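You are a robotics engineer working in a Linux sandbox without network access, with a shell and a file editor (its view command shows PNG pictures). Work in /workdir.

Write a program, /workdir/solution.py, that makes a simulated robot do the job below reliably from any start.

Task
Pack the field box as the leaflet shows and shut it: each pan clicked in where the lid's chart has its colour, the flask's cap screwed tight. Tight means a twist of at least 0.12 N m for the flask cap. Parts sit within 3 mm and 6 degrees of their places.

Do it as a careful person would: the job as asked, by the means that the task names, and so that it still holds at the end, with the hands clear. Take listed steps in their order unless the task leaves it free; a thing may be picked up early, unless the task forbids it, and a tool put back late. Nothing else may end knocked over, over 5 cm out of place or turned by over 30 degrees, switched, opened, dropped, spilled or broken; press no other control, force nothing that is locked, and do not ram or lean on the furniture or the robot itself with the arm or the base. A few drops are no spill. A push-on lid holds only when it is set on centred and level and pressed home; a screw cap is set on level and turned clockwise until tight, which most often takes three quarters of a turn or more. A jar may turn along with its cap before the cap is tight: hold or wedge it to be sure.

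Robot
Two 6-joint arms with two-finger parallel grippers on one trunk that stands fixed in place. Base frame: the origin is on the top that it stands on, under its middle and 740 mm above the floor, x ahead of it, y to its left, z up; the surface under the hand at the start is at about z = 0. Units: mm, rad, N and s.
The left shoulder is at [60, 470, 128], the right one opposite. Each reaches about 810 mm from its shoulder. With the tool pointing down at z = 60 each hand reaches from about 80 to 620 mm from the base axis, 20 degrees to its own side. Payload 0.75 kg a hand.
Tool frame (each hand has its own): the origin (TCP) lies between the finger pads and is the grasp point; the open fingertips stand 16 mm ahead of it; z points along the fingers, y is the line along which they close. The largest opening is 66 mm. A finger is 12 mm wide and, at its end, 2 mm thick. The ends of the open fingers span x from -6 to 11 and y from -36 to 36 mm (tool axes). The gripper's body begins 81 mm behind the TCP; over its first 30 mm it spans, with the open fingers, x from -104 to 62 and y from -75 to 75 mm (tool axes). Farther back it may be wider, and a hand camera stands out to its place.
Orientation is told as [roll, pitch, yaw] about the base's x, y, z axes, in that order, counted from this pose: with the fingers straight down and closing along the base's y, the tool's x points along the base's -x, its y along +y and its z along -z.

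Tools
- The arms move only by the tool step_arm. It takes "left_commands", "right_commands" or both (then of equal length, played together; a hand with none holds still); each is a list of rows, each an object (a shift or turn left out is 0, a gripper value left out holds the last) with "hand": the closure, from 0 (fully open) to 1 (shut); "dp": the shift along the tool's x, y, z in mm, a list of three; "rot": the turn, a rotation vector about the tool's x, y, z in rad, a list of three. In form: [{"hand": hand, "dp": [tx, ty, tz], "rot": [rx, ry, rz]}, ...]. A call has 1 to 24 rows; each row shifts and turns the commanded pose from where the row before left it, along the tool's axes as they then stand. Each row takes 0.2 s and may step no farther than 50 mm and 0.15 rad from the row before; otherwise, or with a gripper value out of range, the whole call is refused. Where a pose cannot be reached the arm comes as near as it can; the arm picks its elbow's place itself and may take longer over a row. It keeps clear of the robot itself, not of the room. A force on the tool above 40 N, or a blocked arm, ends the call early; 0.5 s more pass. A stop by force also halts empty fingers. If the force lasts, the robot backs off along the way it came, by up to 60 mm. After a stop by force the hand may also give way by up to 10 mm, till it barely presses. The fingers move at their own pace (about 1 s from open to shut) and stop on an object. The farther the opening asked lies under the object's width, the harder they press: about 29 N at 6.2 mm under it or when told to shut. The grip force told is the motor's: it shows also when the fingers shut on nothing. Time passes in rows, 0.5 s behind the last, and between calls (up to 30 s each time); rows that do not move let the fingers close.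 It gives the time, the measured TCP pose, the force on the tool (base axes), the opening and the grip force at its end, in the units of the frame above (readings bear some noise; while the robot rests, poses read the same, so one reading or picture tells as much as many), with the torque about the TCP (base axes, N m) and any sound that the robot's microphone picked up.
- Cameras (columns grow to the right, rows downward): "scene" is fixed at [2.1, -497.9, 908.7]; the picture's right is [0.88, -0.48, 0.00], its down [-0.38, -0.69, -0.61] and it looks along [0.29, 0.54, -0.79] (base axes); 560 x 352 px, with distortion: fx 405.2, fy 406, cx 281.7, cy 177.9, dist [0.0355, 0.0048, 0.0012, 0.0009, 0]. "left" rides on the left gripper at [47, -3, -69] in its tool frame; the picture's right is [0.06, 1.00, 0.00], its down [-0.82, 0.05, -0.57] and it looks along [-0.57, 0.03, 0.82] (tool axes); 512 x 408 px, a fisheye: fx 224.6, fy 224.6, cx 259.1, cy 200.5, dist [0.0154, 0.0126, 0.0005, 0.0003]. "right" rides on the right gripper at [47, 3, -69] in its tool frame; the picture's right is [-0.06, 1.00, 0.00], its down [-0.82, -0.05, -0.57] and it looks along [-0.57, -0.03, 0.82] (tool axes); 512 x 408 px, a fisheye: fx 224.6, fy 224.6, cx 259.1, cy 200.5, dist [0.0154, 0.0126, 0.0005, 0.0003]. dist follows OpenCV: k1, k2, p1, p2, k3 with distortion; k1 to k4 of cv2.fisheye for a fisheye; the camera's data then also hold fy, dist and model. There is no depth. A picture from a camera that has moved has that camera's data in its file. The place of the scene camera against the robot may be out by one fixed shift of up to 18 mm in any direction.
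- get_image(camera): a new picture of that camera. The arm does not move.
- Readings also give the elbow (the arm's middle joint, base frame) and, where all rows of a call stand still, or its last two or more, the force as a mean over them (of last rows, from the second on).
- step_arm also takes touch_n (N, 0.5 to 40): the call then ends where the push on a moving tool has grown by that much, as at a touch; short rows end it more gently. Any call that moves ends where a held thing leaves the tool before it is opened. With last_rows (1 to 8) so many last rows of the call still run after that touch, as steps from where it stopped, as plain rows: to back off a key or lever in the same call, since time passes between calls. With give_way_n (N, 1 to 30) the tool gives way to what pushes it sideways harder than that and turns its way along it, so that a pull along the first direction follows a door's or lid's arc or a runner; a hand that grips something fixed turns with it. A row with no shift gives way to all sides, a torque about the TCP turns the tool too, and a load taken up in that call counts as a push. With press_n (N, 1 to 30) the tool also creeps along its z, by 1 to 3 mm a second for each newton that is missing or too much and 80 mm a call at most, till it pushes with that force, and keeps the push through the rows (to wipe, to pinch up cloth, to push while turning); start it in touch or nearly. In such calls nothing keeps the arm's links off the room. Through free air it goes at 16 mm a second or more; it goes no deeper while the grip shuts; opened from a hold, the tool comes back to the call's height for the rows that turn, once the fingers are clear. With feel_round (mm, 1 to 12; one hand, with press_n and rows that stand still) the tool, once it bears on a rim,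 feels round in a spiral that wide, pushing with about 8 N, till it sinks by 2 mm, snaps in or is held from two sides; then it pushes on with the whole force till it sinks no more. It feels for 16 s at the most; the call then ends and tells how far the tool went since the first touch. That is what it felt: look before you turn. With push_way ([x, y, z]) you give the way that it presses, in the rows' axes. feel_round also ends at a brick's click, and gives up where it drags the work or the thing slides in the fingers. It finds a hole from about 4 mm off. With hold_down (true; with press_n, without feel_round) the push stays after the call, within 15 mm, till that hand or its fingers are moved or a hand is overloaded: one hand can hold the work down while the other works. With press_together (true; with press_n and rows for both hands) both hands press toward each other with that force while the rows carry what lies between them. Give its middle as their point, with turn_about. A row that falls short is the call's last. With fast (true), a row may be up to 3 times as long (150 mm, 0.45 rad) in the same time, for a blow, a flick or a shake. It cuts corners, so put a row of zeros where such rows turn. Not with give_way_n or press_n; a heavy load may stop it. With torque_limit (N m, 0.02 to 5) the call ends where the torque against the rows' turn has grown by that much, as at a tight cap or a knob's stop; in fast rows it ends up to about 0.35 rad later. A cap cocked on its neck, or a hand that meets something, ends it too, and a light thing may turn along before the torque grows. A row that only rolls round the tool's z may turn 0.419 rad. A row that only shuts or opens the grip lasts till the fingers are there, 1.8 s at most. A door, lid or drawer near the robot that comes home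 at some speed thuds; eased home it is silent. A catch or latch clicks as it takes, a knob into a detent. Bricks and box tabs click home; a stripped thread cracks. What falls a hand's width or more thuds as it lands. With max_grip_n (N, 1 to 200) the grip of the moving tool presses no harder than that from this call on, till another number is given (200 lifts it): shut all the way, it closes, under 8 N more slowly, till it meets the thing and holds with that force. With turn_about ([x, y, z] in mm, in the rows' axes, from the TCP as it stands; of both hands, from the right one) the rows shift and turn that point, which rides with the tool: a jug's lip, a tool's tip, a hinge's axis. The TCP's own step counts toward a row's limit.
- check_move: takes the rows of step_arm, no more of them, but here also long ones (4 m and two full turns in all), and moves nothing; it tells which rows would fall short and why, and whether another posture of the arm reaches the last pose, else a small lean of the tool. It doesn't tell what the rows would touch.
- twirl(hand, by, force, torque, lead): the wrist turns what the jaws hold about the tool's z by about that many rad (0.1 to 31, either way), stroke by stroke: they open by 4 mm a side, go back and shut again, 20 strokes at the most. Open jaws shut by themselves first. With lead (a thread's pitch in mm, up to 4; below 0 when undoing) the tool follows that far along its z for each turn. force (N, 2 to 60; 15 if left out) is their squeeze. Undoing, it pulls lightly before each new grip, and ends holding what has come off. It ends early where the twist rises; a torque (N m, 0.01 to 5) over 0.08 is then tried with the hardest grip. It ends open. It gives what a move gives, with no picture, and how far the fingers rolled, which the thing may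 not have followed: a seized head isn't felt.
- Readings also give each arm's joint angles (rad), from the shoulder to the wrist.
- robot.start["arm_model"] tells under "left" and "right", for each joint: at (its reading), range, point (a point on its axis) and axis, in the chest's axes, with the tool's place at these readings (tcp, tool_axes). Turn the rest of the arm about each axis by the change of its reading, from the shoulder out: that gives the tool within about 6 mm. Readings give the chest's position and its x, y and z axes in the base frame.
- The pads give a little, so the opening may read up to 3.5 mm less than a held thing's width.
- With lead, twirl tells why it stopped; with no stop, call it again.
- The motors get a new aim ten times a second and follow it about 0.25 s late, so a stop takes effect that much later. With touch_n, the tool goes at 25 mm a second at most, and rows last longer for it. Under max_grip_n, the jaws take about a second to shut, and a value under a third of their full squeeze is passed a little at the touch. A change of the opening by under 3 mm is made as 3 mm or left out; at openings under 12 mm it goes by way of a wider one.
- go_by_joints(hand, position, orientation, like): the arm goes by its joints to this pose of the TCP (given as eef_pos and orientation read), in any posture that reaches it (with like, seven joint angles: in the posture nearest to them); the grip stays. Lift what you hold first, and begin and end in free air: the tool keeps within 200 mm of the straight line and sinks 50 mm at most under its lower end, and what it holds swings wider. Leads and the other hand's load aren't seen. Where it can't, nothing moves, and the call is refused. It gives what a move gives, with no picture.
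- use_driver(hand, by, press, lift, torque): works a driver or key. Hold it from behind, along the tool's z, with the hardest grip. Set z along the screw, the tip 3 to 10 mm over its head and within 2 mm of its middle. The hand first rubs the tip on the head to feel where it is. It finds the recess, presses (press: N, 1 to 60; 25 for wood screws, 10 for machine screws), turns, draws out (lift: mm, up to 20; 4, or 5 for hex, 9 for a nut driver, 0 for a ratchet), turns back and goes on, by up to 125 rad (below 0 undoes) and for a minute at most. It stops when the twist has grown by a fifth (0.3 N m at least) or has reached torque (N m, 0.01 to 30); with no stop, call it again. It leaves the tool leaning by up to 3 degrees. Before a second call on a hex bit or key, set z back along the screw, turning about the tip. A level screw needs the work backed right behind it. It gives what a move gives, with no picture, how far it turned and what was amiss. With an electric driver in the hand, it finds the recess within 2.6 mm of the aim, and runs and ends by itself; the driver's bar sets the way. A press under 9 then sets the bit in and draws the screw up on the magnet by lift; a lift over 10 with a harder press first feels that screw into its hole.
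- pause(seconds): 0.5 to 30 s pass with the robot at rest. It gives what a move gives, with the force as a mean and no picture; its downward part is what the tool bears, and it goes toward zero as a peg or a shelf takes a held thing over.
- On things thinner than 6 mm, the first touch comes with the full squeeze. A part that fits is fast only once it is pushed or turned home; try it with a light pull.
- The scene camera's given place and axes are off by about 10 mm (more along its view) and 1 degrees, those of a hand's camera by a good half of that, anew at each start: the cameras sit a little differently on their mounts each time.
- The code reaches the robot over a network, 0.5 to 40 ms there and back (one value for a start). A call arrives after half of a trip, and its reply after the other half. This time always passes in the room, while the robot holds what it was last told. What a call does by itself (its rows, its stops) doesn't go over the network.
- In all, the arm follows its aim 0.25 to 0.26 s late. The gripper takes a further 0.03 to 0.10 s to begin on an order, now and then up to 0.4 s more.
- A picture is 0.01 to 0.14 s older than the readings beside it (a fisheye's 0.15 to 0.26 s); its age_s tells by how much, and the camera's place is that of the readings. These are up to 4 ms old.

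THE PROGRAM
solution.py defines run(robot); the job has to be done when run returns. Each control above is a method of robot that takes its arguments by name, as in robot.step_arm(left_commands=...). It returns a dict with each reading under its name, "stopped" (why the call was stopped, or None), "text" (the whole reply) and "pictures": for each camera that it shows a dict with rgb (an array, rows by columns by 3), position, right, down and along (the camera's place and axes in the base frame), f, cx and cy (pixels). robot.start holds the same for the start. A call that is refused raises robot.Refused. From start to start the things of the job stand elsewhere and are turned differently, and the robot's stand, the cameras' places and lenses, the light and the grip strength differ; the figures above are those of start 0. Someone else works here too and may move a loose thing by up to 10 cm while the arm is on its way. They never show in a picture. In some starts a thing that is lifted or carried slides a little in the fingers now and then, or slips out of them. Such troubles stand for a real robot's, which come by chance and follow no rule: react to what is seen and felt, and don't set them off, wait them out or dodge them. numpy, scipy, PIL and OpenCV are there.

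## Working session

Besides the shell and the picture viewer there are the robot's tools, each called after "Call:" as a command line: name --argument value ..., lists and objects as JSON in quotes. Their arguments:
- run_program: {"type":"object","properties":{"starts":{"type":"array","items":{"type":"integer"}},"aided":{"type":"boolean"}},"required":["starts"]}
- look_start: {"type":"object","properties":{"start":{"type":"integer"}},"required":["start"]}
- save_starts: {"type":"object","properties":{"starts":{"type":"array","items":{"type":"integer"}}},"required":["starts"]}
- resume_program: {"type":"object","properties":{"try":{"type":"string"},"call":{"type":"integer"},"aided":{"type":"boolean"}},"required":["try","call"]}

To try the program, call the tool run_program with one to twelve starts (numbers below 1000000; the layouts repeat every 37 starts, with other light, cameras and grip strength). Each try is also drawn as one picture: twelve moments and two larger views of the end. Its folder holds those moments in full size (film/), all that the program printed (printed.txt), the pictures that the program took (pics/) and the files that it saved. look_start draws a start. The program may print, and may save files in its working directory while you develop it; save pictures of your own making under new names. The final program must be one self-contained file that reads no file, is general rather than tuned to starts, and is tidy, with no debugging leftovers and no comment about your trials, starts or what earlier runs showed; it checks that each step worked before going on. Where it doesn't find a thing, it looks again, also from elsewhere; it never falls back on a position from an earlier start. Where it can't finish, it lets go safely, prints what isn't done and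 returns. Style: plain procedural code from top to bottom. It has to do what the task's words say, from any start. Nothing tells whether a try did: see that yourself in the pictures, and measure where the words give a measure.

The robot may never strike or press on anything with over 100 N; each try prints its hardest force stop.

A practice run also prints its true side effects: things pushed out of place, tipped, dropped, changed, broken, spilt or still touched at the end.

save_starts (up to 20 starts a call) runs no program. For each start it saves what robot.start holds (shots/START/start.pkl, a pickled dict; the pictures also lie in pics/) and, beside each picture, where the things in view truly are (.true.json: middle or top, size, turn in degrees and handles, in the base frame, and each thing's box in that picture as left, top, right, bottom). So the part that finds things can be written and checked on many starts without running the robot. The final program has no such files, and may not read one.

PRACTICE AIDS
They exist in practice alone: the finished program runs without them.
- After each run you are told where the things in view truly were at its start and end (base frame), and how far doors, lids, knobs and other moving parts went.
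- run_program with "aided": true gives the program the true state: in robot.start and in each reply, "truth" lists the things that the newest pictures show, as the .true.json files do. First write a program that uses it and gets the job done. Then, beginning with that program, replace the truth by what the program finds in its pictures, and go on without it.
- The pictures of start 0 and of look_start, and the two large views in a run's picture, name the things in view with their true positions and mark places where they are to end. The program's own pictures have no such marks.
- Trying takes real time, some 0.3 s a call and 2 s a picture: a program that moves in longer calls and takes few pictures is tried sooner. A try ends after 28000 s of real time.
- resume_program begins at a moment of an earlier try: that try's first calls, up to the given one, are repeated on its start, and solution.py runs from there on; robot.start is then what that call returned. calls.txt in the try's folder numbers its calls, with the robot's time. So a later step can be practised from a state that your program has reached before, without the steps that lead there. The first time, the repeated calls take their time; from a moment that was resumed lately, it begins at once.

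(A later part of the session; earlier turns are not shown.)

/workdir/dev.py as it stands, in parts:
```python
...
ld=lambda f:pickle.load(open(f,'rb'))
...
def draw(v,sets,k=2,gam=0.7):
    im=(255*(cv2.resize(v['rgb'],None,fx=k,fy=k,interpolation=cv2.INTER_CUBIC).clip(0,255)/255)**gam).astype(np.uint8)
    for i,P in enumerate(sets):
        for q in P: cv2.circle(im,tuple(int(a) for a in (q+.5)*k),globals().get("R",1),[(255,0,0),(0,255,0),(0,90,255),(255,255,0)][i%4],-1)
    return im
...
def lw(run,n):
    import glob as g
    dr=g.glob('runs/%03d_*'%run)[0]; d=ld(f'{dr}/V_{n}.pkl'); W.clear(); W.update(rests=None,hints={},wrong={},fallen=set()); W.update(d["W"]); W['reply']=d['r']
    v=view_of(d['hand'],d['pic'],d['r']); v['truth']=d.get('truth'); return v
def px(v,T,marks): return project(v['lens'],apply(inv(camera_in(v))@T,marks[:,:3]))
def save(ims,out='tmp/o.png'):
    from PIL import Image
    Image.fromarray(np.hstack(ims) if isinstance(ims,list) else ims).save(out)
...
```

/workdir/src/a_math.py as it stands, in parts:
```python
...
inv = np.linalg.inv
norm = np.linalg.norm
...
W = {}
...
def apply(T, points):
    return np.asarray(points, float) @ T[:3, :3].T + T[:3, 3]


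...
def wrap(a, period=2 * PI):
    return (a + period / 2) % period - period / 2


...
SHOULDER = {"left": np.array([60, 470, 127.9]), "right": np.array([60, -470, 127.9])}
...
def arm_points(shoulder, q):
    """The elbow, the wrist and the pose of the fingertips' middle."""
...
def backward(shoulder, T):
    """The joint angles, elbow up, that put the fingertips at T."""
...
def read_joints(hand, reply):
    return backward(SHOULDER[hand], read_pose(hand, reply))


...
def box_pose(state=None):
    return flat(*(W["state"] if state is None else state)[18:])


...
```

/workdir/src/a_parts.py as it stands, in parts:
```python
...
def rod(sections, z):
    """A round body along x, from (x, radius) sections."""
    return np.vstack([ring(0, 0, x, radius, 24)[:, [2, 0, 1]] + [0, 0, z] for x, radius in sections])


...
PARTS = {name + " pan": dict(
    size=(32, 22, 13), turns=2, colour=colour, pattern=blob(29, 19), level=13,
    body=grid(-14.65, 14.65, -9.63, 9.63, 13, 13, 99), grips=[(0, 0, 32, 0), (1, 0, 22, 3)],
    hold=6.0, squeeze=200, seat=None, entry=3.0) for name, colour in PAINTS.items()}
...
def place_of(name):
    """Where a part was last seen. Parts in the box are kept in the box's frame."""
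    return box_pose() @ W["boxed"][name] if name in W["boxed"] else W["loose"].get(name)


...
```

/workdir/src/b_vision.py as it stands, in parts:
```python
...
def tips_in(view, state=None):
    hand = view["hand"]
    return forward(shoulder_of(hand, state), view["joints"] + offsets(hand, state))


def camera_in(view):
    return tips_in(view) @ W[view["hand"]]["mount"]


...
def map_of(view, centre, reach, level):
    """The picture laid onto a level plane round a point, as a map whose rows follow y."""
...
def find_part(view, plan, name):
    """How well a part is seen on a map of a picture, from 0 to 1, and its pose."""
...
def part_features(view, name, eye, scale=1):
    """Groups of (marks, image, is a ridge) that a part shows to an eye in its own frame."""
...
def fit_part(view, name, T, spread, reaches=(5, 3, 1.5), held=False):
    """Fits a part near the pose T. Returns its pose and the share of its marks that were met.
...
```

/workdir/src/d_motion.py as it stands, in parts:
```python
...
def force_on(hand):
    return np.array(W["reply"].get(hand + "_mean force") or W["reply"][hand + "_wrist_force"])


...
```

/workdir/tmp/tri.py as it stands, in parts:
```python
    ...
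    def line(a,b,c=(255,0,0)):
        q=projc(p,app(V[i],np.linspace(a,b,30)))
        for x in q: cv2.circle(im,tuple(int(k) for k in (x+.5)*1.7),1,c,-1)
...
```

```bash
cd /workdir; awk '$1>=764' runs/032_start0/log.txt | grep -v -e "settle" -e "  box" -e "  lower" -e "  press" -e "look" -e "path" -e "  turn" | cut -c1-220 | sed -e 's/array//g; s/np.float64//g'
```

```text
 764.8 held 0.81 [1.53 0.58 2.06 0.05 0.15 1.85]
 764.8 hover [ 1.47 -0.4  10.87  0.42  0.51  1.72] [-5.93 -0.46  5.98] ([311.0, -28.0, 26.0], -94.0, 1, [15.0, 37.0], ([104.04, -10.4 ,  26.  ]))
 780.5 held 0.81 [-0.19 -0.08  0.05 -0.13  0.77  0.25]
 780.5 hover [ 1.23 -0.13  1.11  0.19  0.83  0.04] [-5.82 -0.37  5.85] ([310.0, -29.0, 16.0], -96.0, 1, [5.0, 28.0], ([104.94, -13.1 ,  16.  ]))
 786.5 after sponge 0.81 [-0.39 -0.01 -1.39  0.33  0.22 -0.06] ([310.0, -29.0, 16.0], -96.0, 0, [5.0, 27.0], ([104.94, -13.1 ,  16.  ]))
 786.5 ===== tube
 786.5 plan tube 1.24 1.24 ('left', 3) [-6.45  0.    4.59  3.13 -0.    0.27] None
 801.7 seen tube 0.98 (([4.02, 1.94, 2.16]), (0.0)) ([434.0, 277.0, 12.0], -87.0, 5, [3.0, 21.0], ([-212.34,   78.23,   12.  ]))
 807.4 closed 17.90 10.90
 815.6 held 0.90 [ 0.67 -0.1   1.2  -0.5  -0.32 -0.4 ]
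 819.8 held 0.86 [ 0.34 -0.04  0.81 -0.45 -0.54  0.03]
 819.8 hover [ 0.81 -0.35 11.22  0.19 -1.08  0.29] [-7.41  0.04  2.69] ([353.0, 15.0, 22.0], -97.0, 4, [12.0, 31.0], ([56.69, 25.06, 22.  ]))
 828.9 held 0.86 [ 0.03  0.08  0.5  -0.13 -0.16 -0.02]
 828.9 hover [ 0.36 -0.58  2.91 -0.11  0.15 -0.16] [-7.43 -0.05  2.22] ([353.0, 15.0, 13.0], -97.0, 5, [4.0, 22.0], ([56.69, 25.06, 13.  ]))
 830.1 held 0.86 [ 0.23 -0.22  0.31 -0.52 -0.93  0.17]
 830.1 hover [-1.01  0.48  4.25 -0.29 -0.23  0.19] [-7.63  0.17  2.03] ([351.0, 16.0, 14.0], -97.0, 5, [5.0, 23.0], ([55.91, 22.97, 14.  ]))
 840.4 held 0.86 [-0.14  0.14  0.05 -0.05  0.25 -0.43]
 840.4 hover [ 1.87 -0.68  3.28 -0.11 -0.08 -0.57] [-7.49 -0.03  1.96] ([354.0, 14.0, 13.0], -98.0, 6, [4.0, 22.0], ([57.58, 26.16, 13.  ]))
 841.6 held 0.86 [-0.1  -0.1  -0.37 -0.6   0.07  0.05]
 841.6 hover [ 2.37 -1.59  6.62 -0.67  0.08 -0.51] [-7.4   0.06  2.31] ([355.0, 14.0, 17.0], -98.0, 5, [8.0, 26.0], ([57.48, 27.16, 17.  ]))
 846.0 held 0.86 [ 0.04  0.03  0.27 -0.32  0.23 -0.54]
 846.0 hover [ 2.23 -1.16  2.99 -0.09 -0.18 -0.55] [-7.44 -0.05  2.01] ([354.0, 14.0, 13.0], -98.0, 5, [4.0, 22.0], ([57.58, 26.16, 13.  ]))
 847.3 held 0.86 [-0.29 -0.04 -0.59 -0.23  0.3  -0.01]
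 847.3 hover [ 3.88 -2.61  5.61 -0.68  0.03 -0.63] [-7.16 -0.02  2.57] ([356.0, 12.0, 16.0], -98.0, 6, [7.0, 26.0], ([59.36, 28.36, 16.  ]))
 854.5 held 0.86 [-0.25 -0.4   0.89 -0.52  0.26  0.41]
 854.5 hover [-0.16  0.22  2.58 -0.36  0.02  0.37] [-6.92  0.41  1.65] ([352.0, 16.0, 13.0], -97.0, 5, [4.0, 22.0], ([55.8 , 23.96, 13.  ]))
 855.8 held 0.86 [ 0.14 -0.04  0.3  -0.26 -0.5   0.15]
 855.8 hover [-1.19  1.07  3.03 -0.33 -0.31  0.61] [-7.05  0.46  1.41] ([351.0, 17.0, 13.0], -97.0, 5, [4.0, 22.0], ([54.91, 22.86, 13.  ]))
 863.8 held 0.86 [-0.09  0.24  0.08 -0.42  0.35  0.44]
 863.8 hover [ 0.28 -0.25  3.03 -0.27 -0.21  0.47] [-6.96  0.26  1.29] ([353.0, 15.0, 13.0], -97.0, 5, [4.0, 22.0], ([56.69, 25.06, 13.  ]))
 865.1 held 0.87 [-0.07 -0.2  -0.2  -0.36 -0.12  0.23]
 865.1 hover [-1.03  1.07  2.8  -0.24 -0.01  0.68] [-6.88  0.49  1.51] ([351.0, 17.0, 13.0], -97.0, 4, [4.0, 22.0], ([54.91, 22.86, 13.  ]))
 876.6 held 0.86 [ 0.18  0.12  0.45 -0.3  -0.   -0.39]
 876.6 hover [ 0.83 -0.86  3.29 -0.69 -0.43 -0.42] [-7.07  0.32  1.07] ([353.0, 15.0, 13.0], -97.0, 5, [4.0, 22.0], ([56.69, 25.06, 13.  ]))
 877.9 TROUBLE tube the tube does not go into its place
 885.2 held 0.86 [ 0.22 -0.04  0.39 -0.24 -0.44 -0.13]
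 895.9 plan tube 1.94 1.94 ('right', 3) [-6.45  0.    4.59  3.13 -0.    0.27] None
 905.9 seen tube 0.92 (([-0.27,  1.72, -0.36]), (0.0)) ([110.0, 0.0, 8.0], 44.0, 5, [-1.0, 17.0], ([  97.01, -215.04,    8.  ]))
 910.5 closed 17.90 10.40
 921.6 held 0.83 [ 1.09  0.11  1.67 -0.17  0.49  0.75]
 924.0 held 0.83 [ 0.1   0.02  0.37  0.08 -0.18  0.03]
 924.0 hover [ 0.69 -0.2   8.37 -0.35 -0.76  0.29] [-7.67 -0.03  2.55] ([354.0, 15.0, 19.0], -97.0, 4, [10.0, 28.0], ([56.59, 26.06, 19.  ]))
 931.4 held 0.83 [ 0.06 -0.11  0.4  -0.12 -0.63  0.15]
 931.4 hover [-1.41  0.3   2.63 -0.75 -0.55  0.35] [-7.71  0.1   2.23] ([351.0, 16.0, 13.0], -97.0, 4, [4.0, 22.0], ([55.91, 22.97, 13.  ]))
 932.7 held 0.87 [ 0.22  0.11  0.48 -0.06 -2.7  -1.09]
 932.7 hover [-1.24 -1.8   4.8  -1.41 -3.08 -0.89] [-7.84 -0.17  2.12] ([351.0, 14.0, 15.0], -98.0, 6, [4.0, 26.0], ([57.89, 23.18, 15.  ]))
 938.1 held 0.83 [ 0.03 -0.22  0.64  0.11  0.05 -0.12]
 938.1 hover [ 0.38 -0.04  3.15 -0.45 -0.31  0.07] [-7.87  0.03  1.48] ([353.0, 15.0, 13.0], -97.0, 3, [4.0, 22.0], ([56.69, 25.06, 13.  ]))
 939.5 held 0.86 [ 0.16  0.    0.18 -0.12 -0.49 -0.03]
 939.5 hover [ 0.35 -0.88  7.44 -0.99 -0.63 -0.05] [-8.02  0.02  1.37] ([353.0, 15.0, 17.0], -97.0, 4, [9.0, 26.0], ([56.69, 25.06, 17.  ]))
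 945.8 held 0.87 [-0.1  -0.2   0.09 -0.17 -0.27 -0.  ]
 945.8 hover [ 0.71  0.41  3.17 -0.06 -0.3   0.1 ] [-7.91  0.22  1.32] ([353.0, 16.0, 13.0], -97.0, 3, [4.0, 22.0], ([55.7 , 24.96, 13.  ]))
 947.1 held 0.83 [-0.09  0.06 -0.28 -0.3  -0.36 -0.07]
 947.1 hover [ 1.24  1.56  8.3  -0.35 -0.72 -0.03] [-7.82  0.15  1.64] ([354.0, 17.0, 19.0], -97.0, 3, [10.0, 28.0], ([54.6 , 25.85, 19.  ]))
 958.6 held 0.87 [ 0.06 -0.01  0.85 -0.03 -0.45  0.16]
 958.6 hover [-0.06  0.1   3.14 -0.24 -0.26  0.14] [-7.87  0.17  0.85] ([352.0, 16.0, 13.0], -97.0, 1, [5.0, 21.0], ([55.8 , 23.96, 13.  ]))
 959.8 held 0.87 [-0.02  0.16 -0.04  0.02 -0.   -0.26]
 959.8 hover [-0.57 -1.04  6.16 -0.62 -0.09 -0.2 ] [-7.85 -0.02  0.89] ([352.0, 15.0, 18.0], -97.0, 2, [9.0, 26.0], ([56.8 , 24.07, 18.  ]))
 971.5 held 0.86 [-0.29  0.05 -0.33  0.27  2.34  0.39]
 971.5 hover [0.44 1.13 4.39 0.12 2.19 0.31] [-7.6  -0.01  0.91] ([353.0, 17.0, 15.0], -96.0, 3, [5.0, 24.0], ([54.7 , 24.85, 15.  ]))
 972.8 held 0.87 [-0.15 -0.08 -0.29  0.33  0.5   0.19]
 972.8 hover [ 0.55  1.47 10.98  0.82  2.46  0.49] [-7.47  0.11  1.14] ([354.0, 17.0, 21.0], -96.0, 3, [11.0, 31.0], ([54.6 , 25.85, 21.  ]))
 981.7 held 0.81 [-1.55  0.08  2.63 -0.16  3.68  0.78]
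 981.7 hover [ 0.32  2.62 11.77 -0.3   3.56  0.59] [-5.8   0.11 -1.87] ([354.0, 18.0, 20.0], -96.0, 3, [10.0, 30.0], ([53.6 , 25.74, 20.  ]))
 982.9 TROUBLE tube the tube does not go into its place
 993.6 held 0.68 [ 0.6   0.55  1.65  0.3  -1.27 -0.84]
1003.4 plan tube 3.25 3.25 ('left', 3) [-6.45  0.    4.59  3.13 -0.    0.27] None
1013.4 seen tube 0.92 (([ 1.14, -2.11,  1.11]), (0.0)) ([113.0, -1.0, 8.0], 45.0, 5, [-1.0, 17.0], ([  97.69, -211.95,    8.  ]))
1019.0 closed 17.90 10.30
1028.5 held 0.90 [ 0.89 -0.04  1.03 -0.27  0.51 -0.49]
1032.8 held 0.86 [ 0.33 -0.    0.76 -0.41 -0.63 -0.23]
1032.8 hover [-0.2   0.27  9.66 -0.21 -0.92  0.03] [-7.66 -0.09  2.74] ([352.0, 16.0, 20.0], -97.0, 5, [11.0, 29.0], ([55.8 , 23.96, 20.  ]))
1043.2 held 0.83 [ 0.14  0.02  0.46 -0.2   0.07  0.05]
1043.2 hover [ 1.05 -0.42  3.01 -0.48 -0.49  0.02] [-7.8  -0.11  2.27] ([353.0, 15.0, 13.0], -97.0, 5, [4.0, 22.0], ([56.69, 25.06, 13.  ]))
1044.6 held 0.83 [ 0.01 -0.07 -0.02 -0.23 -0.05  0.11]
1044.6 hover [ 0.69 -0.3   6.32 -0.33 -0.26 -0.09] [-7.81 -0.03  2.3 ] ([353.0, 15.0, 16.0], -97.0, 5, [7.0, 25.0], ([56.69, 25.06, 16.  ]))
1052.2 held 0.83 [-0.07 -0.08  0.26 -0.31 -0.28 -0.02]
1052.2 hover [ 0.28 -0.33  2.77 -0.31 -0.12 -0.15] [-7.73  0.04  2.07] ([353.0, 15.0, 13.0], -97.0, 5, [4.0, 22.0], ([56.69, 25.06, 13.  ]))
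1053.3 held 0.86 [ 0.1  -0.12  0.14 -0.46 -0.24  0.12]
1053.3 hover [-0.05  0.18  5.46 -0.47 -0.15  0.14] [-7.83  0.16  1.96] ([352.0, 16.0, 15.0], -97.0, 5, [6.0, 25.0], ([55.8 , 23.96, 15.  ]))
1062.5 held 0.86 [-0.22  0.25  0.03 -0.3  -0.1   0.59]
1062.5 hover [ 0.71 -0.36  2.79 -0.54 -0.18  0.35] [-7.6  -0.02  1.94] ([353.0, 15.0, 13.0], -96.0, 5, [4.0, 22.0], ([56.69, 25.06, 13.  ]))
1063.7 held 0.86 [-0.08 -0.22 -0.17 -0.36 -0.2   0.3 ]
1063.7 hover [-0.69  0.8   4.6  -0.49  0.13  0.85] [-7.51  0.22  2.13] ([352.0, 16.0, 15.0], -96.0, 5, [6.0, 24.0], ([55.8 , 23.96, 15.  ]))
1072.2 held 0.83 [-0.01  0.11  0.06  0.05  0.56 -0.16]
1072.2 hover [ 0.41 -0.5   2.8   0.16 -0.13 -0.22] [-7.53  0.09  2.  ] ([353.0, 15.0, 13.0], -97.0, 4, [4.0, 22.0], ([56.69, 25.06, 13.  ]))
1073.5 held 0.86 [-0.01 -0.13 -0.16 -0.2  -0.08  0.14]
1073.5 hover [-0.77  0.12  4.13  0.1   0.08  0.06] [-7.51  0.23  2.17] ([352.0, 16.0, 15.0], -97.0, 4, [6.0, 23.0], ([55.8 , 23.96, 15.  ]))
1084.9 held 0.86 [-0.05  0.04  0.25 -0.06 -0.36  0.04]
1084.9 hover [ 0.21  0.02  2.73  0.3  -0.01  0.03] [-7.45  0.19  1.97] ([353.0, 16.0, 13.0], -97.0, 4, [4.0, 22.0], ([55.7 , 24.96, 13.  ]))
1086.1 held 0.86 [ 0.04  0.02 -0.09 -0.24 -0.19 -0.13]
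1086.1 hover [ 0.02 -0.63  7.76  0.22  0.09 -0.03] [-7.49  0.14  2.08] ([352.0, 15.0, 18.0], -97.0, 4, [9.0, 27.0], ([56.8 , 24.07, 18.  ]))
1092.0 held 0.86 [-0.08  0.05  0.04  0.04  0.18 -0.04]
1092.0 hover [ 1.   -0.6   2.95  0.2   0.03  0.05] [-7.42  0.09  2.02] ([354.0, 15.0, 13.0], -97.0, 4, [5.0, 22.0], ([56.59, 26.06, 13.  ]))
1093.2 TROUBLE tube the tube does not go into its place
1100.5 held 0.86 [ 0.36 -0.03  0.54 -0.34 -0.8  -0.25]
1112.0 plan tube 3.43 3.43 ('left', 13) [-6.29  0.    4.67  3.09 -0.    0.55] None
1115.4 seen tube 0.92 (([0.33, 0.41, 1.07]), (0.0)) ([112.0, 0.0, 8.0], 45.0, 5, [-1.0, 17.0], ([  96.8 , -213.05,    8.  ]))
1122.2 closed 17.90 10.40
1134.0 held 0.94 [-0.54  0.04  0.15 -0.26 -0.    0.52]
1137.3 held 0.94 [ 0.13  0.04  0.48 -0.1  -0.46 -0.19]
1137.3 hover [-0.71 -0.24  9.72  0.22 -0.14 -0.32] [-5.03 -0.07  1.78] ([353.0, 15.0, 21.0], -97.0, 4, [12.0, 30.0], ([56.69, 25.06, 21.  ]))
1145.0 held 0.90 [-0.09 -0.1   0.08 -0.14 -0.32 -0.11]
1145.0 hover [ 0.17 -0.11  1.23  0.31 -0.34 -0.  ] [-4.92  0.01  1.73] ([353.0, 15.0, 13.0], -97.0, 3, [4.0, 22.0], ([56.69, 25.06, 13.  ]))
1149.1 after tube 0.98 [-0.05  0.05  1.02 -0.06 -0.21 -0.01] ([349.0, 17.0, 13.0], -98.0, 5, [4.0, 22.0], ([55.92, 26.04, 13.  ]))
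1149.1 ===== brush
1149.1 plan brush 2.29 2.29 ('right', 18) [ 3.29  0.    1.67 -0.   -2.79 -0.  ] None
1164.2 seen brush 0.95 (([3.13, 0.21, 1.52]), (0.0)) ([241.0, -224.0, 18.0], -88.0, 5, [12.0, 23.0], ([309.61, -47.37,  18.  ]))
1169.9 closed 9.50 29.00
1176.2 held 0.94 [ 1.87 -0.07 -0.24 -0.08  5.57 -0.03]
1180.4 held 0.94 [ 0.64  0.01 -0.34 -0.04  1.87 -0.01]
1180.4 hover [ 2.49 -0.21  3.55 -0.62  0.86  0.27] [0.36 0.06 1.77] ([285.0, 128.0, 22.0], -97.0, 8, [8.0, 35.0], ([-45.09, -52.79,  22.  ]))
1187.8 held 0.93 [-2.02 -0.05  2.08 -0.18  9.22 -0.06]
1187.8 hover [-2.13  0.61  1.3  -0.4   8.85  0.04] [2.4  0.12 0.07] ([286.0, 130.0, 18.0], -98.0, 4, [8.0, 27.0], ([-47.21, -52.08,  18.  ]))
1189.1 held 0.93 [ 0.16 -0.01  0.17 -0.05  0.82 -0.02]
1189.1 hover [-1.73  0.63  8.09 -0.45  9.69  0.08] [ 2.24  0.13 -0.07] ([287.0, 130.0, 24.0], -98.0, 4, [14.0, 34.0], ([-47.35, -51.09,  24.  ]))
1199.8 held 0.95 [-0.02  0.02  1.35 -0.06  1.21  0.27]
1199.8 hover [19.19 -1.19  3.11  0.03  1.78 -2.01] [ 2.3   0.1  -1.37] ([278.0, 102.0, 19.0], -97.0, 4, [9.0, 29.0], ([-27.52, -52.6 ,  19.  ]))
1201.1 held 0.93 [-0.   -0.02  0.13 -0.08  0.4  -0.16]
1201.1 hover [20.3  -1.53  3.47 -0.03  1.82 -1.84] [ 2.31  0.13 -1.48] ([277.0, 101.0, 19.0], -97.0, 4, [9.0, 29.0], ([-27.43, -53.59,  19.  ]))
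1210.4 held 0.93 [ 0.64  0.02 -0.1  -0.04  1.85 -0.03]
1210.4 hover [17.63 -0.95  2.38  0.31  2.46 -1.73] [ 1.72  0.11 -1.33] ([274.0, 98.0, 18.0], -95.0, 4, [9.0, 28.0], ([-30.29, -52.66,  18.  ]))
1211.4 step [] right hand out of reach, approached as far as the arm can: row 1 (row 1: joint 2 at its end (1 is at the shoulder); short by 14.0 mm and 0.017 rad)
1211.4 held 0.91 [ 0.05 -0.02 -0.01 -0.07  0.23 -0.02]
1211.4 hover [17.59 -0.96  2.34  0.25  2.67 -1.84] [ 1.67  0.14 -1.31] ([274.0, 98.0, 18.0], -95.0, 4, [9.0, 28.0], ([-30.29, -52.66,  18.  ]))
1220.5 held 0.93 [-0.65  0.07  1.14 -0.02  2.36  0.16]
1220.5 TROUBLE brush the box was lost from sight
1228.7 held 0.94 [-0.98 -0.02  1.55  0.11  3.2  -0.65]
1237.1 plan brush 0.29 0.29 ('left', 0) [3.5  0.   1.5  0.   3.14 0.  ] None
1246.5 seen brush 0.94 (([-3.18, -0.74, -0.67]), (0.0)) ([142.0, 2.0, 6.0], 0.0, 4, [0.0, 11.0], ([  34.24, -169.8 ,    6.  ]))
1252.2 closed 9.50 28.80
1268.1 held 0.95 [ 0.26 -0.06  1.61  0.01  4.5   0.16]
1271.5 held 0.95 [ 0.01 -0.04  0.01 -0.06  0.11  0.01]
1271.5 hover [-0.22 -0.06 10.63 -0.31 -0.   -0.08] [ 3.26  0.08 -0.26] ([253.0, 90.0, 26.0], -86.0, 5, [14.0, 37.0], ([-45.8 , -52.93,  26.  ]))
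1278.1 held 0.98 [-0.69 -0.01  0.39  0.06  3.4   0.03]
1278.1 hover [-1.07 -0.41  0.49 -0.37  4.12  0.08] [ 3.98  0.09 -0.41] ([253.0, 90.0, 16.0], -86.0, 1, [10.0, 21.0], ([-45.8 , -52.93,  16.  ]))
1282.1 after brush 0.95 [-1.18  0.24  0.11  0.17  2.87  0.13] ([254.0, 90.0, 15.0], -86.0, 10, [9.0, 22.0], ([-45.73, -51.94,  15.  ]))
1282.1 ===== eraser
1282.1 plan eraser 0.10 0.10 ('left', 1) [-0.   -3.5   7.    2.22  2.22  0.  ] None
1288.3 seen eraser 1.00 (([-0.26,  0.85, -0.25]), (0.0)) ([434.0, 332.0, 12.0], 0.0, 0, [4.0, 20.0], ([-274.59,  144.51,   12.  ]))
1293.0 closed 38.40 13.60
1304.5 held 1.00 [ 0.42  0.01  1.26  0.58  0.04 -0.36]
1307.0 held 1.00 [ 0.04 -0.04 -0.03  0.11  0.13 -0.07]
1307.0 hover [ 0.03 -0.5   9.08 -0.14 -0.08 -0.04] [-0.46 -3.4   5.5 ] ([260.0, -40.0, 22.0], -86.0, 1, [14.0, 31.0], ([ 84.37, -55.02,  22.  ]))
1310.4 held 0.93 [-0.24  0.24  0.69  0.43  0.27 -0.06]
1310.4 hover [-0.74  0.19  0.65  0.45  0.65  0.01] [-0.24 -3.61  4.83] ([261.0, -40.0, 13.0], -86.0, 1, [5.0, 22.0], ([ 84.44, -54.02,  13.  ]))
1319.4 after eraser 0.96 [ 0.18  0.48  0.88  1.03 -0.05  0.73] ([261.0, -41.0, 13.0], -85.0, 0, [5.0, 21.0], ([ 85.43, -54.09,  13.  ]))
1319.4 ===== insert
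1319.4 plan insert 2.19 2.19 ('right', 15) [-25.45   0.     3.09   3.13  -0.     0.27] None
1335.4 seen insert 0.83 (([-0.25, -4.53,  1.2 ]), (0.0)) ([316.0, -222.0, 10.0], -88.0, 0, [4.0, 15.0], ([269.83, -11.85,  10.  ]))
1340.4 closed 51.70 28.40
1346.9 held 0.87 [ 0.37  0.05  0.95  0.41 -1.84  0.34]
1350.1 held 0.87 [-0.05  0.19  0.06 -0.08  0.09 -0.38]
1350.1 hover [ 0.29 -0.46 18.36  0.32  0.32 -0.46] [-25.71  -0.24   3.05] ([320.0, 96.0, 43.0], -86.0, 2, [35.0, 52.0], ([-47.12,  14.32,  43.  ]))
1362.0 held 0.87 [ 0.11  0.12  0.23  0.09 -0.82 -0.25]
1362.0 hover [-0.03 -1.23  1.41  0.32 -0.97 -0.07] [-25.78  -0.46   3.19] ([321.0, 96.0, 27.0], -86.0, 1, [20.0, 33.0], ([-47.05,  15.32,  27.  ]))
1387.9 after insert 0.86 [ 0.4  -1.32 -0.77 -0.38  1.55 -0.02] ([321.0, 95.0, 24.0], -86.0, 0, [18.0, 29.0], ([-46.05,  15.25,  24.  ]))
1387.9 ===== lid
1387.9 push ((3.7463395653080718), 'left', (-35, (0.0), (-0.2617993877991494)))
1402.7 push ((3.729370604265145), 'left', (-35, (0.0), (-0.2617993877991494)))
1438.0 step [] stopped in row 3 (left hand): the force on the tool passed its limit at 41 N (the readings are from after the stop); the commanded pose is now the measured one
1439.0 lid 9.84 []
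1440.1 TROUBLE lid the lid did not click shut
1440.9 push ((1.2798566600992263), 'left', (-35, (3.141592653589793), (0.2617993877991494)))
1469.2 TROUBLE lid the box was not found
1473.6 push ((1.2798566600992263), 'left', (-35, (3.141592653589793), (0.2617993877991494)))
1503.7 TROUBLE lid the box was not found
```

```bash
cd /workdir
head -5 runs/032_start0/calls.txt; python - <<'E'
import os,pickle,numpy as np,glob
d='runs/032_start0'
calls=[l.split() for l in open(d+'/calls.txt')]
calls=[c for c in calls if c[0].isdigit()]
pics=[i for i,c in enumerate(calls) if c[-1]=='get_image']
n=len(glob.glob(d+'/V_*.pkl')); print(n,len(pics),len(calls))
mt=np.array([os.path.getmtime(f'{d}/V_{i}.pkl') for i in range(n)])
st=np.array([float(calls[i][1]) for i in pics])
A=np.c_[np.ones(n-1),np.diff(pics)-1,np.diff(st)]
y=np.diff(mt)
for a,b in ((0,40),(40,80),(80,120),(120,n-1)):
    print(a,b,np.linalg.lstsq(A[a:b],y[a:b],rcond=None)[0], y[a:b].sum(), A[a:b].sum(0))
E
```

```text
1 2.2 s step_arm
2 2.2 s get_image
3 4.0 s step_arm
4 4.0 s get_image
5 6.3 s step_arm
196 196 1166
0 40 [-2.15222375  0.66268995  1.61249251] 490.7852303981781 [ 40.  178.  284.6]
40 80 [-1.46538437  1.3470466   1.11631969] 588.9215896129608 [ 40.  219.  315.8]
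80 120 [-0.93406067  1.69031915  0.91950231] 683.8873612880707 [ 40.  240.  343.2]
120 195 [-0.00207844  0.41972222  1.68374719] 1077.7150082588196 [ 75.  330.  557.9]
```

```bash
cd /workdir; cat sheet.py | head -40; cat > tmp/lag.py <<'E'
exec(open('dev.py').read())
D=[]
for n in range(196):
    d=ld(f'runs/032_start0/V_{n}.pkl'); h=d['hand']; w=d['W']
    q=read_joints(h,d['r']); a=backward(SHOULDER[h],w[h]['aim'])
    e,wr,T=arm_points(SHOULDER[h],q)
    D.append(np.r_[h=='left',norm(wr[:2]-SHOULDER[h][:2]),norm(wr[:2]-e[:2]),T[2,3],wrap(a-q)*1e3,w[h]['sag']*1e3,d['r'][h+'_wrist_force']])
D=np.array(D); np.save('tmp/lag.npy',D)
im=np.full((900,1200,3),255,np.uint8)
for k,(j,xc) in enumerate(((0,1),(1,1),(2,2),(3,1),(4,1),(5,1))):
    ox,oy=(k%2)*600,(k//2)*300+150
    for g in range(-30,31,10): cv2.line(im,(ox,oy-g*4),(ox+590,oy-g*4),(200,200,200) if g else (0,0,0),1)
    cv2.putText(im,'j%d'%j,(ox+5,oy-130),0,0.6,(0,0,0))
    for r in D: cv2.circle(im,(int(ox+(r[xc]*0.95 if xc==1 else (r[xc]-100)*2.5)),int(oy-r[4+j]*4)),3,(255,0,0) if r[0] else (0,0,255),-1)
save(im)
E
python tmp/lag.py
```

```text
import sys,pickle,numpy as np,cv2
from PIL import Image
def load(f):
    if f.endswith('.pkl'): return pickle.load(open(f,'rb'))['pic']['rgb']
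    return np.array(Image.open(f).convert('RGB'))
def sheet(ims,out,cols=3,scale=1.0,crop=None,gam=0.7,labels=None):
    T=[]
    for i,im in enumerate(ims):
        if crop: im=im[crop[1]:crop[3],crop[0]:crop[2]]
        im=cv2.resize(im,None,fx=scale,fy=scale,interpolation=cv2.INTER_CUBIC)
        im=(255*(im/255.)**gam).astype(np.uint8).copy()
        if labels: cv2.putText(im,str(labels[i]),(3,14),0,0.5,(255,255,0),1)
        T.append(im)
    H=max(t.shape[0] for t in T);W=max(t.shape[1] for t in T)
    o=np.zeros((H*((len(T)+cols-1)//cols),W*cols,3),np.uint8)
    for i,t in enumerate(T): o[i//cols*H:i//cols*H+t.shape[0],i%cols*W:i%cols*W+t.shape[1]]=t
    Image.fromarray(o).save(out)
def plot(series,W=300,H=200,title='',lines=False):
    im=np.full((H,W,3),255,np.uint8)
    X=np.concatenate([np.asarray(s[0],float) for s in series]);Y=np.concatenate([np.asarray(s[1],float) for s in series])
    x0,x1,y0,y1=X.min(),X.max()+1e-9,Y.min(),Y.max()+1e-9
    f=lambda x,y:(int(8+(x-x0)/(x1-x0)*(W-16)),int(H-16-(y-y0)/(y1-y0)*(H-34)))
    if x0<0<x1: cv2.line(im,f(0,y0),f(0,y1),(190,190,190))
    if y0<0<y1: cv2.line(im,f(x0,0),f(x1,0),(190,190,190))
    C=[(220,0,0),(0,150,0),(0,0,220),(200,120,0),(150,0,150),(0,150,150)]
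    for i,(x,y) in enumerate(series):
        P=[f(a,b) for a,b in zip(x,y)]
        for k,p in enumerate(P):
            cv2.circle(im,p,2,C[i%6],-1)
            if lines and k: cv2.line(im,P[k-1],p,C[i%6])
    cv2.putText(im,f'{title} y {y0:.3g}..{y1:.3g}',(3,12),0,0.42,(0,0,0),1); cv2.putText(im,f'x {x0:.3g}..{x1:.3g}',(3,H-3),0,0.42,(0,0,0),1)
    cv2.rectangle(im,(0,0),(W-1,H-1),(0,0,0)); return im
```

View /workdir/tmp/o.png

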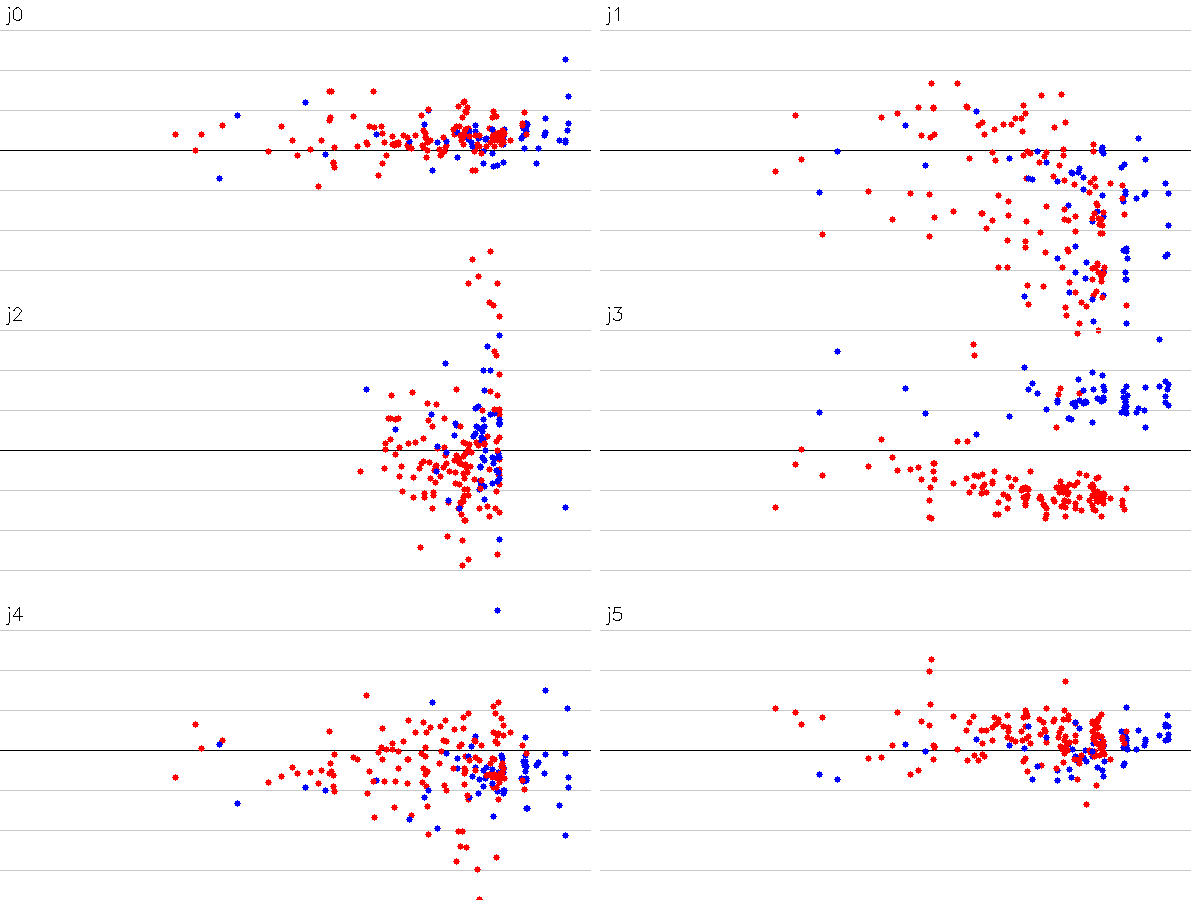

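```bash
cd /workdir; awk '$1>=1160 && $1<=1285' runs/032_start0/log.txt | grep look | cut -c1-60 | tr '\n' ';'; cat > tmp/b.py <<'E'
exec(open('dev.py').read())
ims=[]
for n in sys.argv[1:]:
    v=lw(32,int(n)); h=v['hand']; nm,H=W[h]['held']; T=tips_in(v)@H
    g=part_features(v,nm,apply(inv(T),camera_in(v)[:3,3]))
    ims.append(draw(v,[px(v,T,x[0]) for x in g],k=2)[:700,250:800])
save(ims)
E
```

```text
1164.2 look 150 right [ 248.56 -229.34   61.16];1174.0 look 151 right [310.78 -14.98  82.58];1176.2 look 152 right [292.46 124.08  60.86];1180.4 look 153 right [294.28 124.93  15.16];1187.8 look 154 right [295.23 127.19  10.92];1189.1 look 155 right [295.35 126.77  17.43];1199.8 look 156 right [286.53  98.1   11.26];1201.1 look 157 right [285.95  97.39  11.92];1210.4 look 158 right [282.57  94.43  10.82];1211.4 look 159 right [282.59  94.6   10.91];1220.5 look 160 right [274.31  80.19  11.08];1228.7 look 161 right [147.07  -1.25  33.75];1246.5 look 162 left [156.05   3.33  45.2 ];1255.6 look 163 left [182.22  19.47  41.77];1261.6 look 164 left [324.91  55.39 216.4 ];1265.8 look 165 left [318.33  51.47 186.06];1268.1 look 166 left [260.72  87.39  63.91];1271.5 look 167 left [261.01  85.47  20.76];1278.1 look 168 left [260.99  85.33  10.39];1282.1 look 169 left [260.26  87.52  56.57];
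```

```bash
cd /workdir; python tmp/b.py 153 167
```

```text
(no output)
```

View /workdir/tmp/o.png

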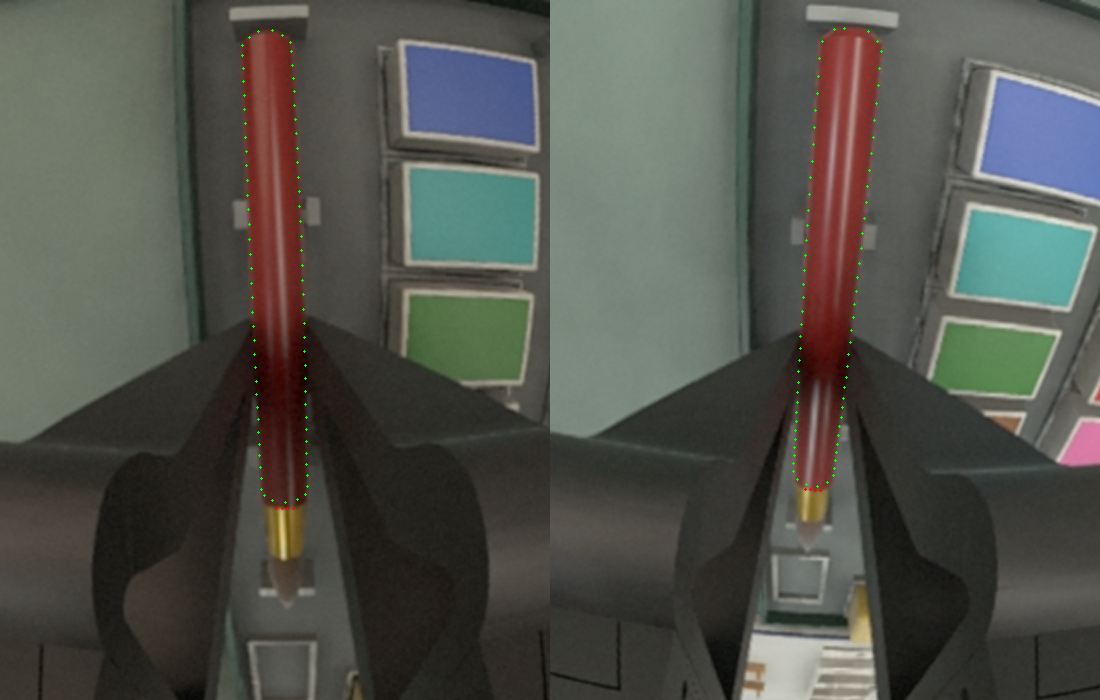

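```bash
cd /workdir; cat > tmp/b.py <<'E'
exec(open('dev.py').read())
note=lambda *a:None
from scipy.optimize import least_squares
# known truth: brush level in 150 (rests), 162 (table), 168/169 (cradle); tilted in 153 (+6.8), 167 (+5.1)
def body(p): return rod([(p[0],p[1]-2),(p[0]+2,p[1]),(p[3]-2,p[2]),(p[3],p[2]-1.5)],5.5)
V=[]
for n,pitch,z in ((150,0,12.5),(162,0,0),(168,0.5,10),(169,0,10),(153,-6.8,None),(167,-5.1,None),(152,None,None),(166,None,None)):
    v=lw(32,n); h=v['hand']; w=dict(W)
    t=[x for x in v['truth'] if 'brush' in x['name']][0]
    print(n,t['centre'],t['foot_top_z'],t.get('size'))
    V.append((n,v,w))
for p in ([-67.5,4.9,5.45,35],[-67.5,5.5,5.5,35],[-67.5,5.2,5.5,35],[-66.5,5.5,5.5,35],[-67.5,5.5,5.5,33]):
    PARTS['brush']['body']=body(p); out=[]
    for n,v,w in V:
        W.clear(); W.update(w); h=v['hand']
        if W[h]['held']: T=tips_in(v)@W[h]['held'][1]
        else: T=place_of('brush') if n!=169 else box_pose()@W['boxed']['brush']
        for _ in range(2): T,sh=fit_part(v,'brush',T,[3,3,3,0.001,0.2,0.1],(4,2,1))
        out.append('%d: p%.1f z%.1f s%.2f'%(n,np.degrees(np.arcsin(T[2,0])),apply(T,[0,0,5.5])[2],sh))
    print(p,*out,sep=' | ')
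E
python tmp/b.py
```

```text
150 [241.0, -224.0, 18.0] [12.0, 23.0] [135.0, 11.0, 11.0]
162 [142.0, 2.0, 6.0] [0.0, 11.0] [135.0, 11.0, 11.0]
168 [253.0, 90.0, 16.0] [10.0, 21.0] [135.0, 11.0, 11.0]
169 [254.0, 90.0, 15.0] [9.0, 22.0] [135.0, 11.0, 11.0]
153 [285.0, 128.0, 22.0] [8.0, 35.0] [135.0, 11.0, 11.0]
167 [253.0, 90.0, 26.0] [14.0, 37.0] [135.0, 11.0, 11.0]
152 [283.0, 126.0, 67.0] [61.0, 74.0] [135.0, 11.0, 11.0]
166 [253.0, 91.0, 69.0] [63.0, 75.0] [135.0, 11.0, 11.0]
[-67.5, 4.9, 5.45, 35] | 150: p-7.6 z14.8 s0.95 | 162: p-7.6 z6.4 s0.94 | 168: p-4.2 z16.6 s0.93 | 169: p-5.1 z16.4 s0.94 | 153: p-1.3 z18.7 s0.92 | 167: p0.0 z26.5 s0.93 | 152: p-8.3 z64.1 s0.92 | 166: p-4.4 z69.9 s0.93
[-67.5, 5.5, 5.5, 35] | 150: p-2.1 z14.8 s0.96 | 162: p2.5 z3.3 s0.95 | 168: p1.9 z14.0 s0.95 | 169: p4.7 z12.5 s0.95 | 153: p8.9 z20.5 s0.92 | 167: p7.1 z24.1 s0.93 | 152: p3.0 z66.7 s0.94 | 166: p2.6 z67.7 s0.93
[-67.5, 5.2, 5.5, 35] | 150: p-3.7 z14.8 s0.96 | 162: p-2.9 z4.4 s0.95 | 168: p-1.1 z15.2 s0.93 | 169: p-0.3 z13.9 s0.95 | 153: p3.9 z19.2 s0.94 | 167: p3.5 z25.2 s0.93 | 152: p-3.2 z64.8 s0.94 | 166: p-0.9 z68.7 s0.93
[-66.5, 5.5, 5.5, 35] | 150: p0.1 z7.1 s0.91 | 162: p3.5 z4.4 s0.96 | 168: p2.7 z14.5 s0.95 | 169: p5.7 z13.4 s0.96 | 153: p10.9 z22.0 s0.89 | 167: p8.0 z24.7 s0.93 | 152: p3.6 z67.8 s0.92 | 166: p3.4 z68.3 s0.93
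[-67.5, 5.5, 5.5, 33] | 150: p-2.0 z12.3 s0.88 | 162: p2.3 z3.3 s0.95 | 168: p1.8 z13.9 s0.92 | 169: p4.8 z12.5 s0.95 | 153: p9.6 z20.6 s0.92 | 167: p7.0 z24.1 s0.92 | 152: p2.2 z66.2 s0.94 | 166: p2.5 z67.6 s0.92
```

```bash
cd /workdir; cat > tmp/b.py <<'E'
exec(open('dev.py').read())
import re
note=lambda *a:None
L=open('runs/032_start0/log.txt').read().split('\n')
for i,l in enumerate(L):
    m=re.match(r'\s*[\d.]+ seen ([a-z ]+) ',l)
    if m and 'look' in L[i-1]:
        n=int(L[i-1].split()[2]); name=m.group(1); v=lw(32,n); T0=place_of(name)
        plan=map_of(v,T0[:3,3],35+PARTS[name]['size'][0]/2,T0[2,3]+PARTS[name]['level'])
        q,T=find_part(v,plan,name)
        t=[x for x in v['truth'] if name.split()[0] in x['name'] and 'tray' not in x['name']]
        print(n,v['hand'],name,'%.2f'%q,'before z %.1f'%T0[2,3],'found',T[:3,3],t and (t[0]['centre'],t[0]['foot_top_z']),'cam z %.0f'%camera_in(v)[2,3], 'r %.0f'%norm(T[:2,3]-SHOULDER[v['hand']][:2]))
E
python tmp/b.py
```

```text
12 left lemon pan 0.99 before z -0.9 found [178.16 386.59  -1.25] ([173.0, 386.0, 7.0], [0.0, 13.0]) cam z 142 r 145
17 left tangerine pan 0.99 before z 2.9 found [356.96 332.6    3.57] ([350.0, 332.0, 11.0], [4.0, 17.0]) cam z 150 r 327
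22 left vermilion pan 0.98 before z 3.0 found [289.67 309.49   3.63] ([284.0, 310.0, 11.0], [4.0, 17.0]) cam z 151 r 280
27 left opera pan 1.00 before z 4.3 found [441.4  389.24   4.08] ([434.0, 388.0, 11.0], [4.0, 17.0]) cam z 156 r 390
32 left mauve pan 0.99 before z 2.8 found [357.13 444.44   2.88] ([350.0, 444.0, 11.0], [4.0, 17.0]) cam z 152 r 298
37 left azure pan 1.00 before z 3.5 found [356.98 274.3    3.8 ] ([350.0, 276.0, 11.0], [4.0, 17.0]) cam z 156 r 356
42 left lagoon pan 0.99 before z 2.6 found [273.03 444.36   3.73] ([266.0, 444.0, 11.0], [4.0, 17.0]) cam z 149 r 215
47 left leaf green pan 0.98 before z 3.1 found [357.37 388.24   2.97] ([350.0, 388.0, 11.0], [4.0, 17.0]) cam z 148 r 308
53 left earth brown pan 0.99 before z 2.2 found [440.7  444.81   2.62] ([434.0, 444.0, 11.0], [4.0, 17.0]) cam z 152 r 382
59 left black pan 0.55 before z 5.5 found [292.88 188.25   6.68] [] cam z 144 r 366
65 left black pan 0.98 before z -2.7 found [163.41 311.53  -1.83] [] cam z 143 r 189
71 right flask 0.98 before z -2.0 found [ 414.55 -143.42    4.24] ([409.0, -144.0, 18.0], [4.0, 31.0]) cam z 158 r 482
77 right cap 1.00 before z 5.3 found [ 420.84 -222.12    5.3 ] [] cam z 154 r 438
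90 right sponge 1.00 before z 4.3 found [ 418.99 -296.18    3.  ] ([413.0, -294.0, 15.0], [4.0, 26.0]) cam z 163 r 399
96 left tube 0.98 before z 2.1 found [443.37 277.88   4.29] ([434.0, 277.0, 12.0], [3.0, 21.0]) cam z 153 r 429
112 right tube 0.92 before z 0.0 found [120.12   1.42  -0.36] ([110.0, 0.0, 8.0], [-1.0, 17.0]) cam z 139 r 475
128 left tube 0.92 before z 0.0 found [123.08  -2.32   1.11] ([113.0, -1.0, 8.0], [-1.0, 17.0]) cam z 144 r 477
144 left tube 0.92 before z 0.0 found [121.31  -1.47   1.07] ([112.0, 0.0, 8.0], [-1.0, 17.0]) cam z 164 r 475
150 right brush 0.95 before z 10.1 found [ 248.04 -222.74   11.58] ([241.0, -224.0, 18.0], [12.0, 23.0]) cam z 159 r 311
162 left brush 0.94 before z 0.0 found [148.42   0.59  -0.67] ([142.0, 2.0, 6.0], [0.0, 11.0]) cam z 136 r 478
170 left eraser 1.00 before z 1.9 found [440.31 332.82   1.62] ([434.0, 332.0, 12.0], [4.0, 20.0]) cam z 154 r 404
176 right insert 0.83 before z 0.8 found [ 320.16 -224.3     1.97] ([316.0, -222.0, 10.0], [4.0, 15.0]) cam z 155 r 358
```

```bash
cd /workdir; awk '($1>=815 && $1<=830) || ($1>=1137 && $1<=1150)' runs/032_start0/log.txt | grep look | cut -c1-60 | tr '\n' ';'; cat > tmp/b.py <<'E'
exec(open('dev.py').read())
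ims=[]
for n in sys.argv[1:]:
    v=lw(32,int(n)); h=v['hand']
    if W[h]['held']: nm,H=W[h]['held']; T=tips_in(v)@H
    else: nm='tube'; T=fit_part(v,nm,place_of(nm),[3,3,3,.02,.02,.1])[0]
    g=part_features(v,nm,apply(inv(T),camera_in(v)[:3,3]))
    c=px(v,T,np.zeros((1,3))+[0,0,8])[0].astype(int)*3
    ims.append(draw(v,[px(v,T,x[0]) for x in g],k=3)[max(0,c[1]-350):,c[0]-200:c[0]+200][:650])
save(ims)
E
python tmp/b.py 100 148 149
```

```text
 815.6 look 98 left [357.83  26.59  51.4 ]; 819.8 look 99 left [357.31  16.26  18.83]; 828.9 look 100 left [356.53  16.22  10.01];1137.3 look 147 left [358.36  15.52  17.02];1145.0 look 148 left [359.32  15.97   8.23];1149.1 look 149 left [360.13  16.38  55.44];
```

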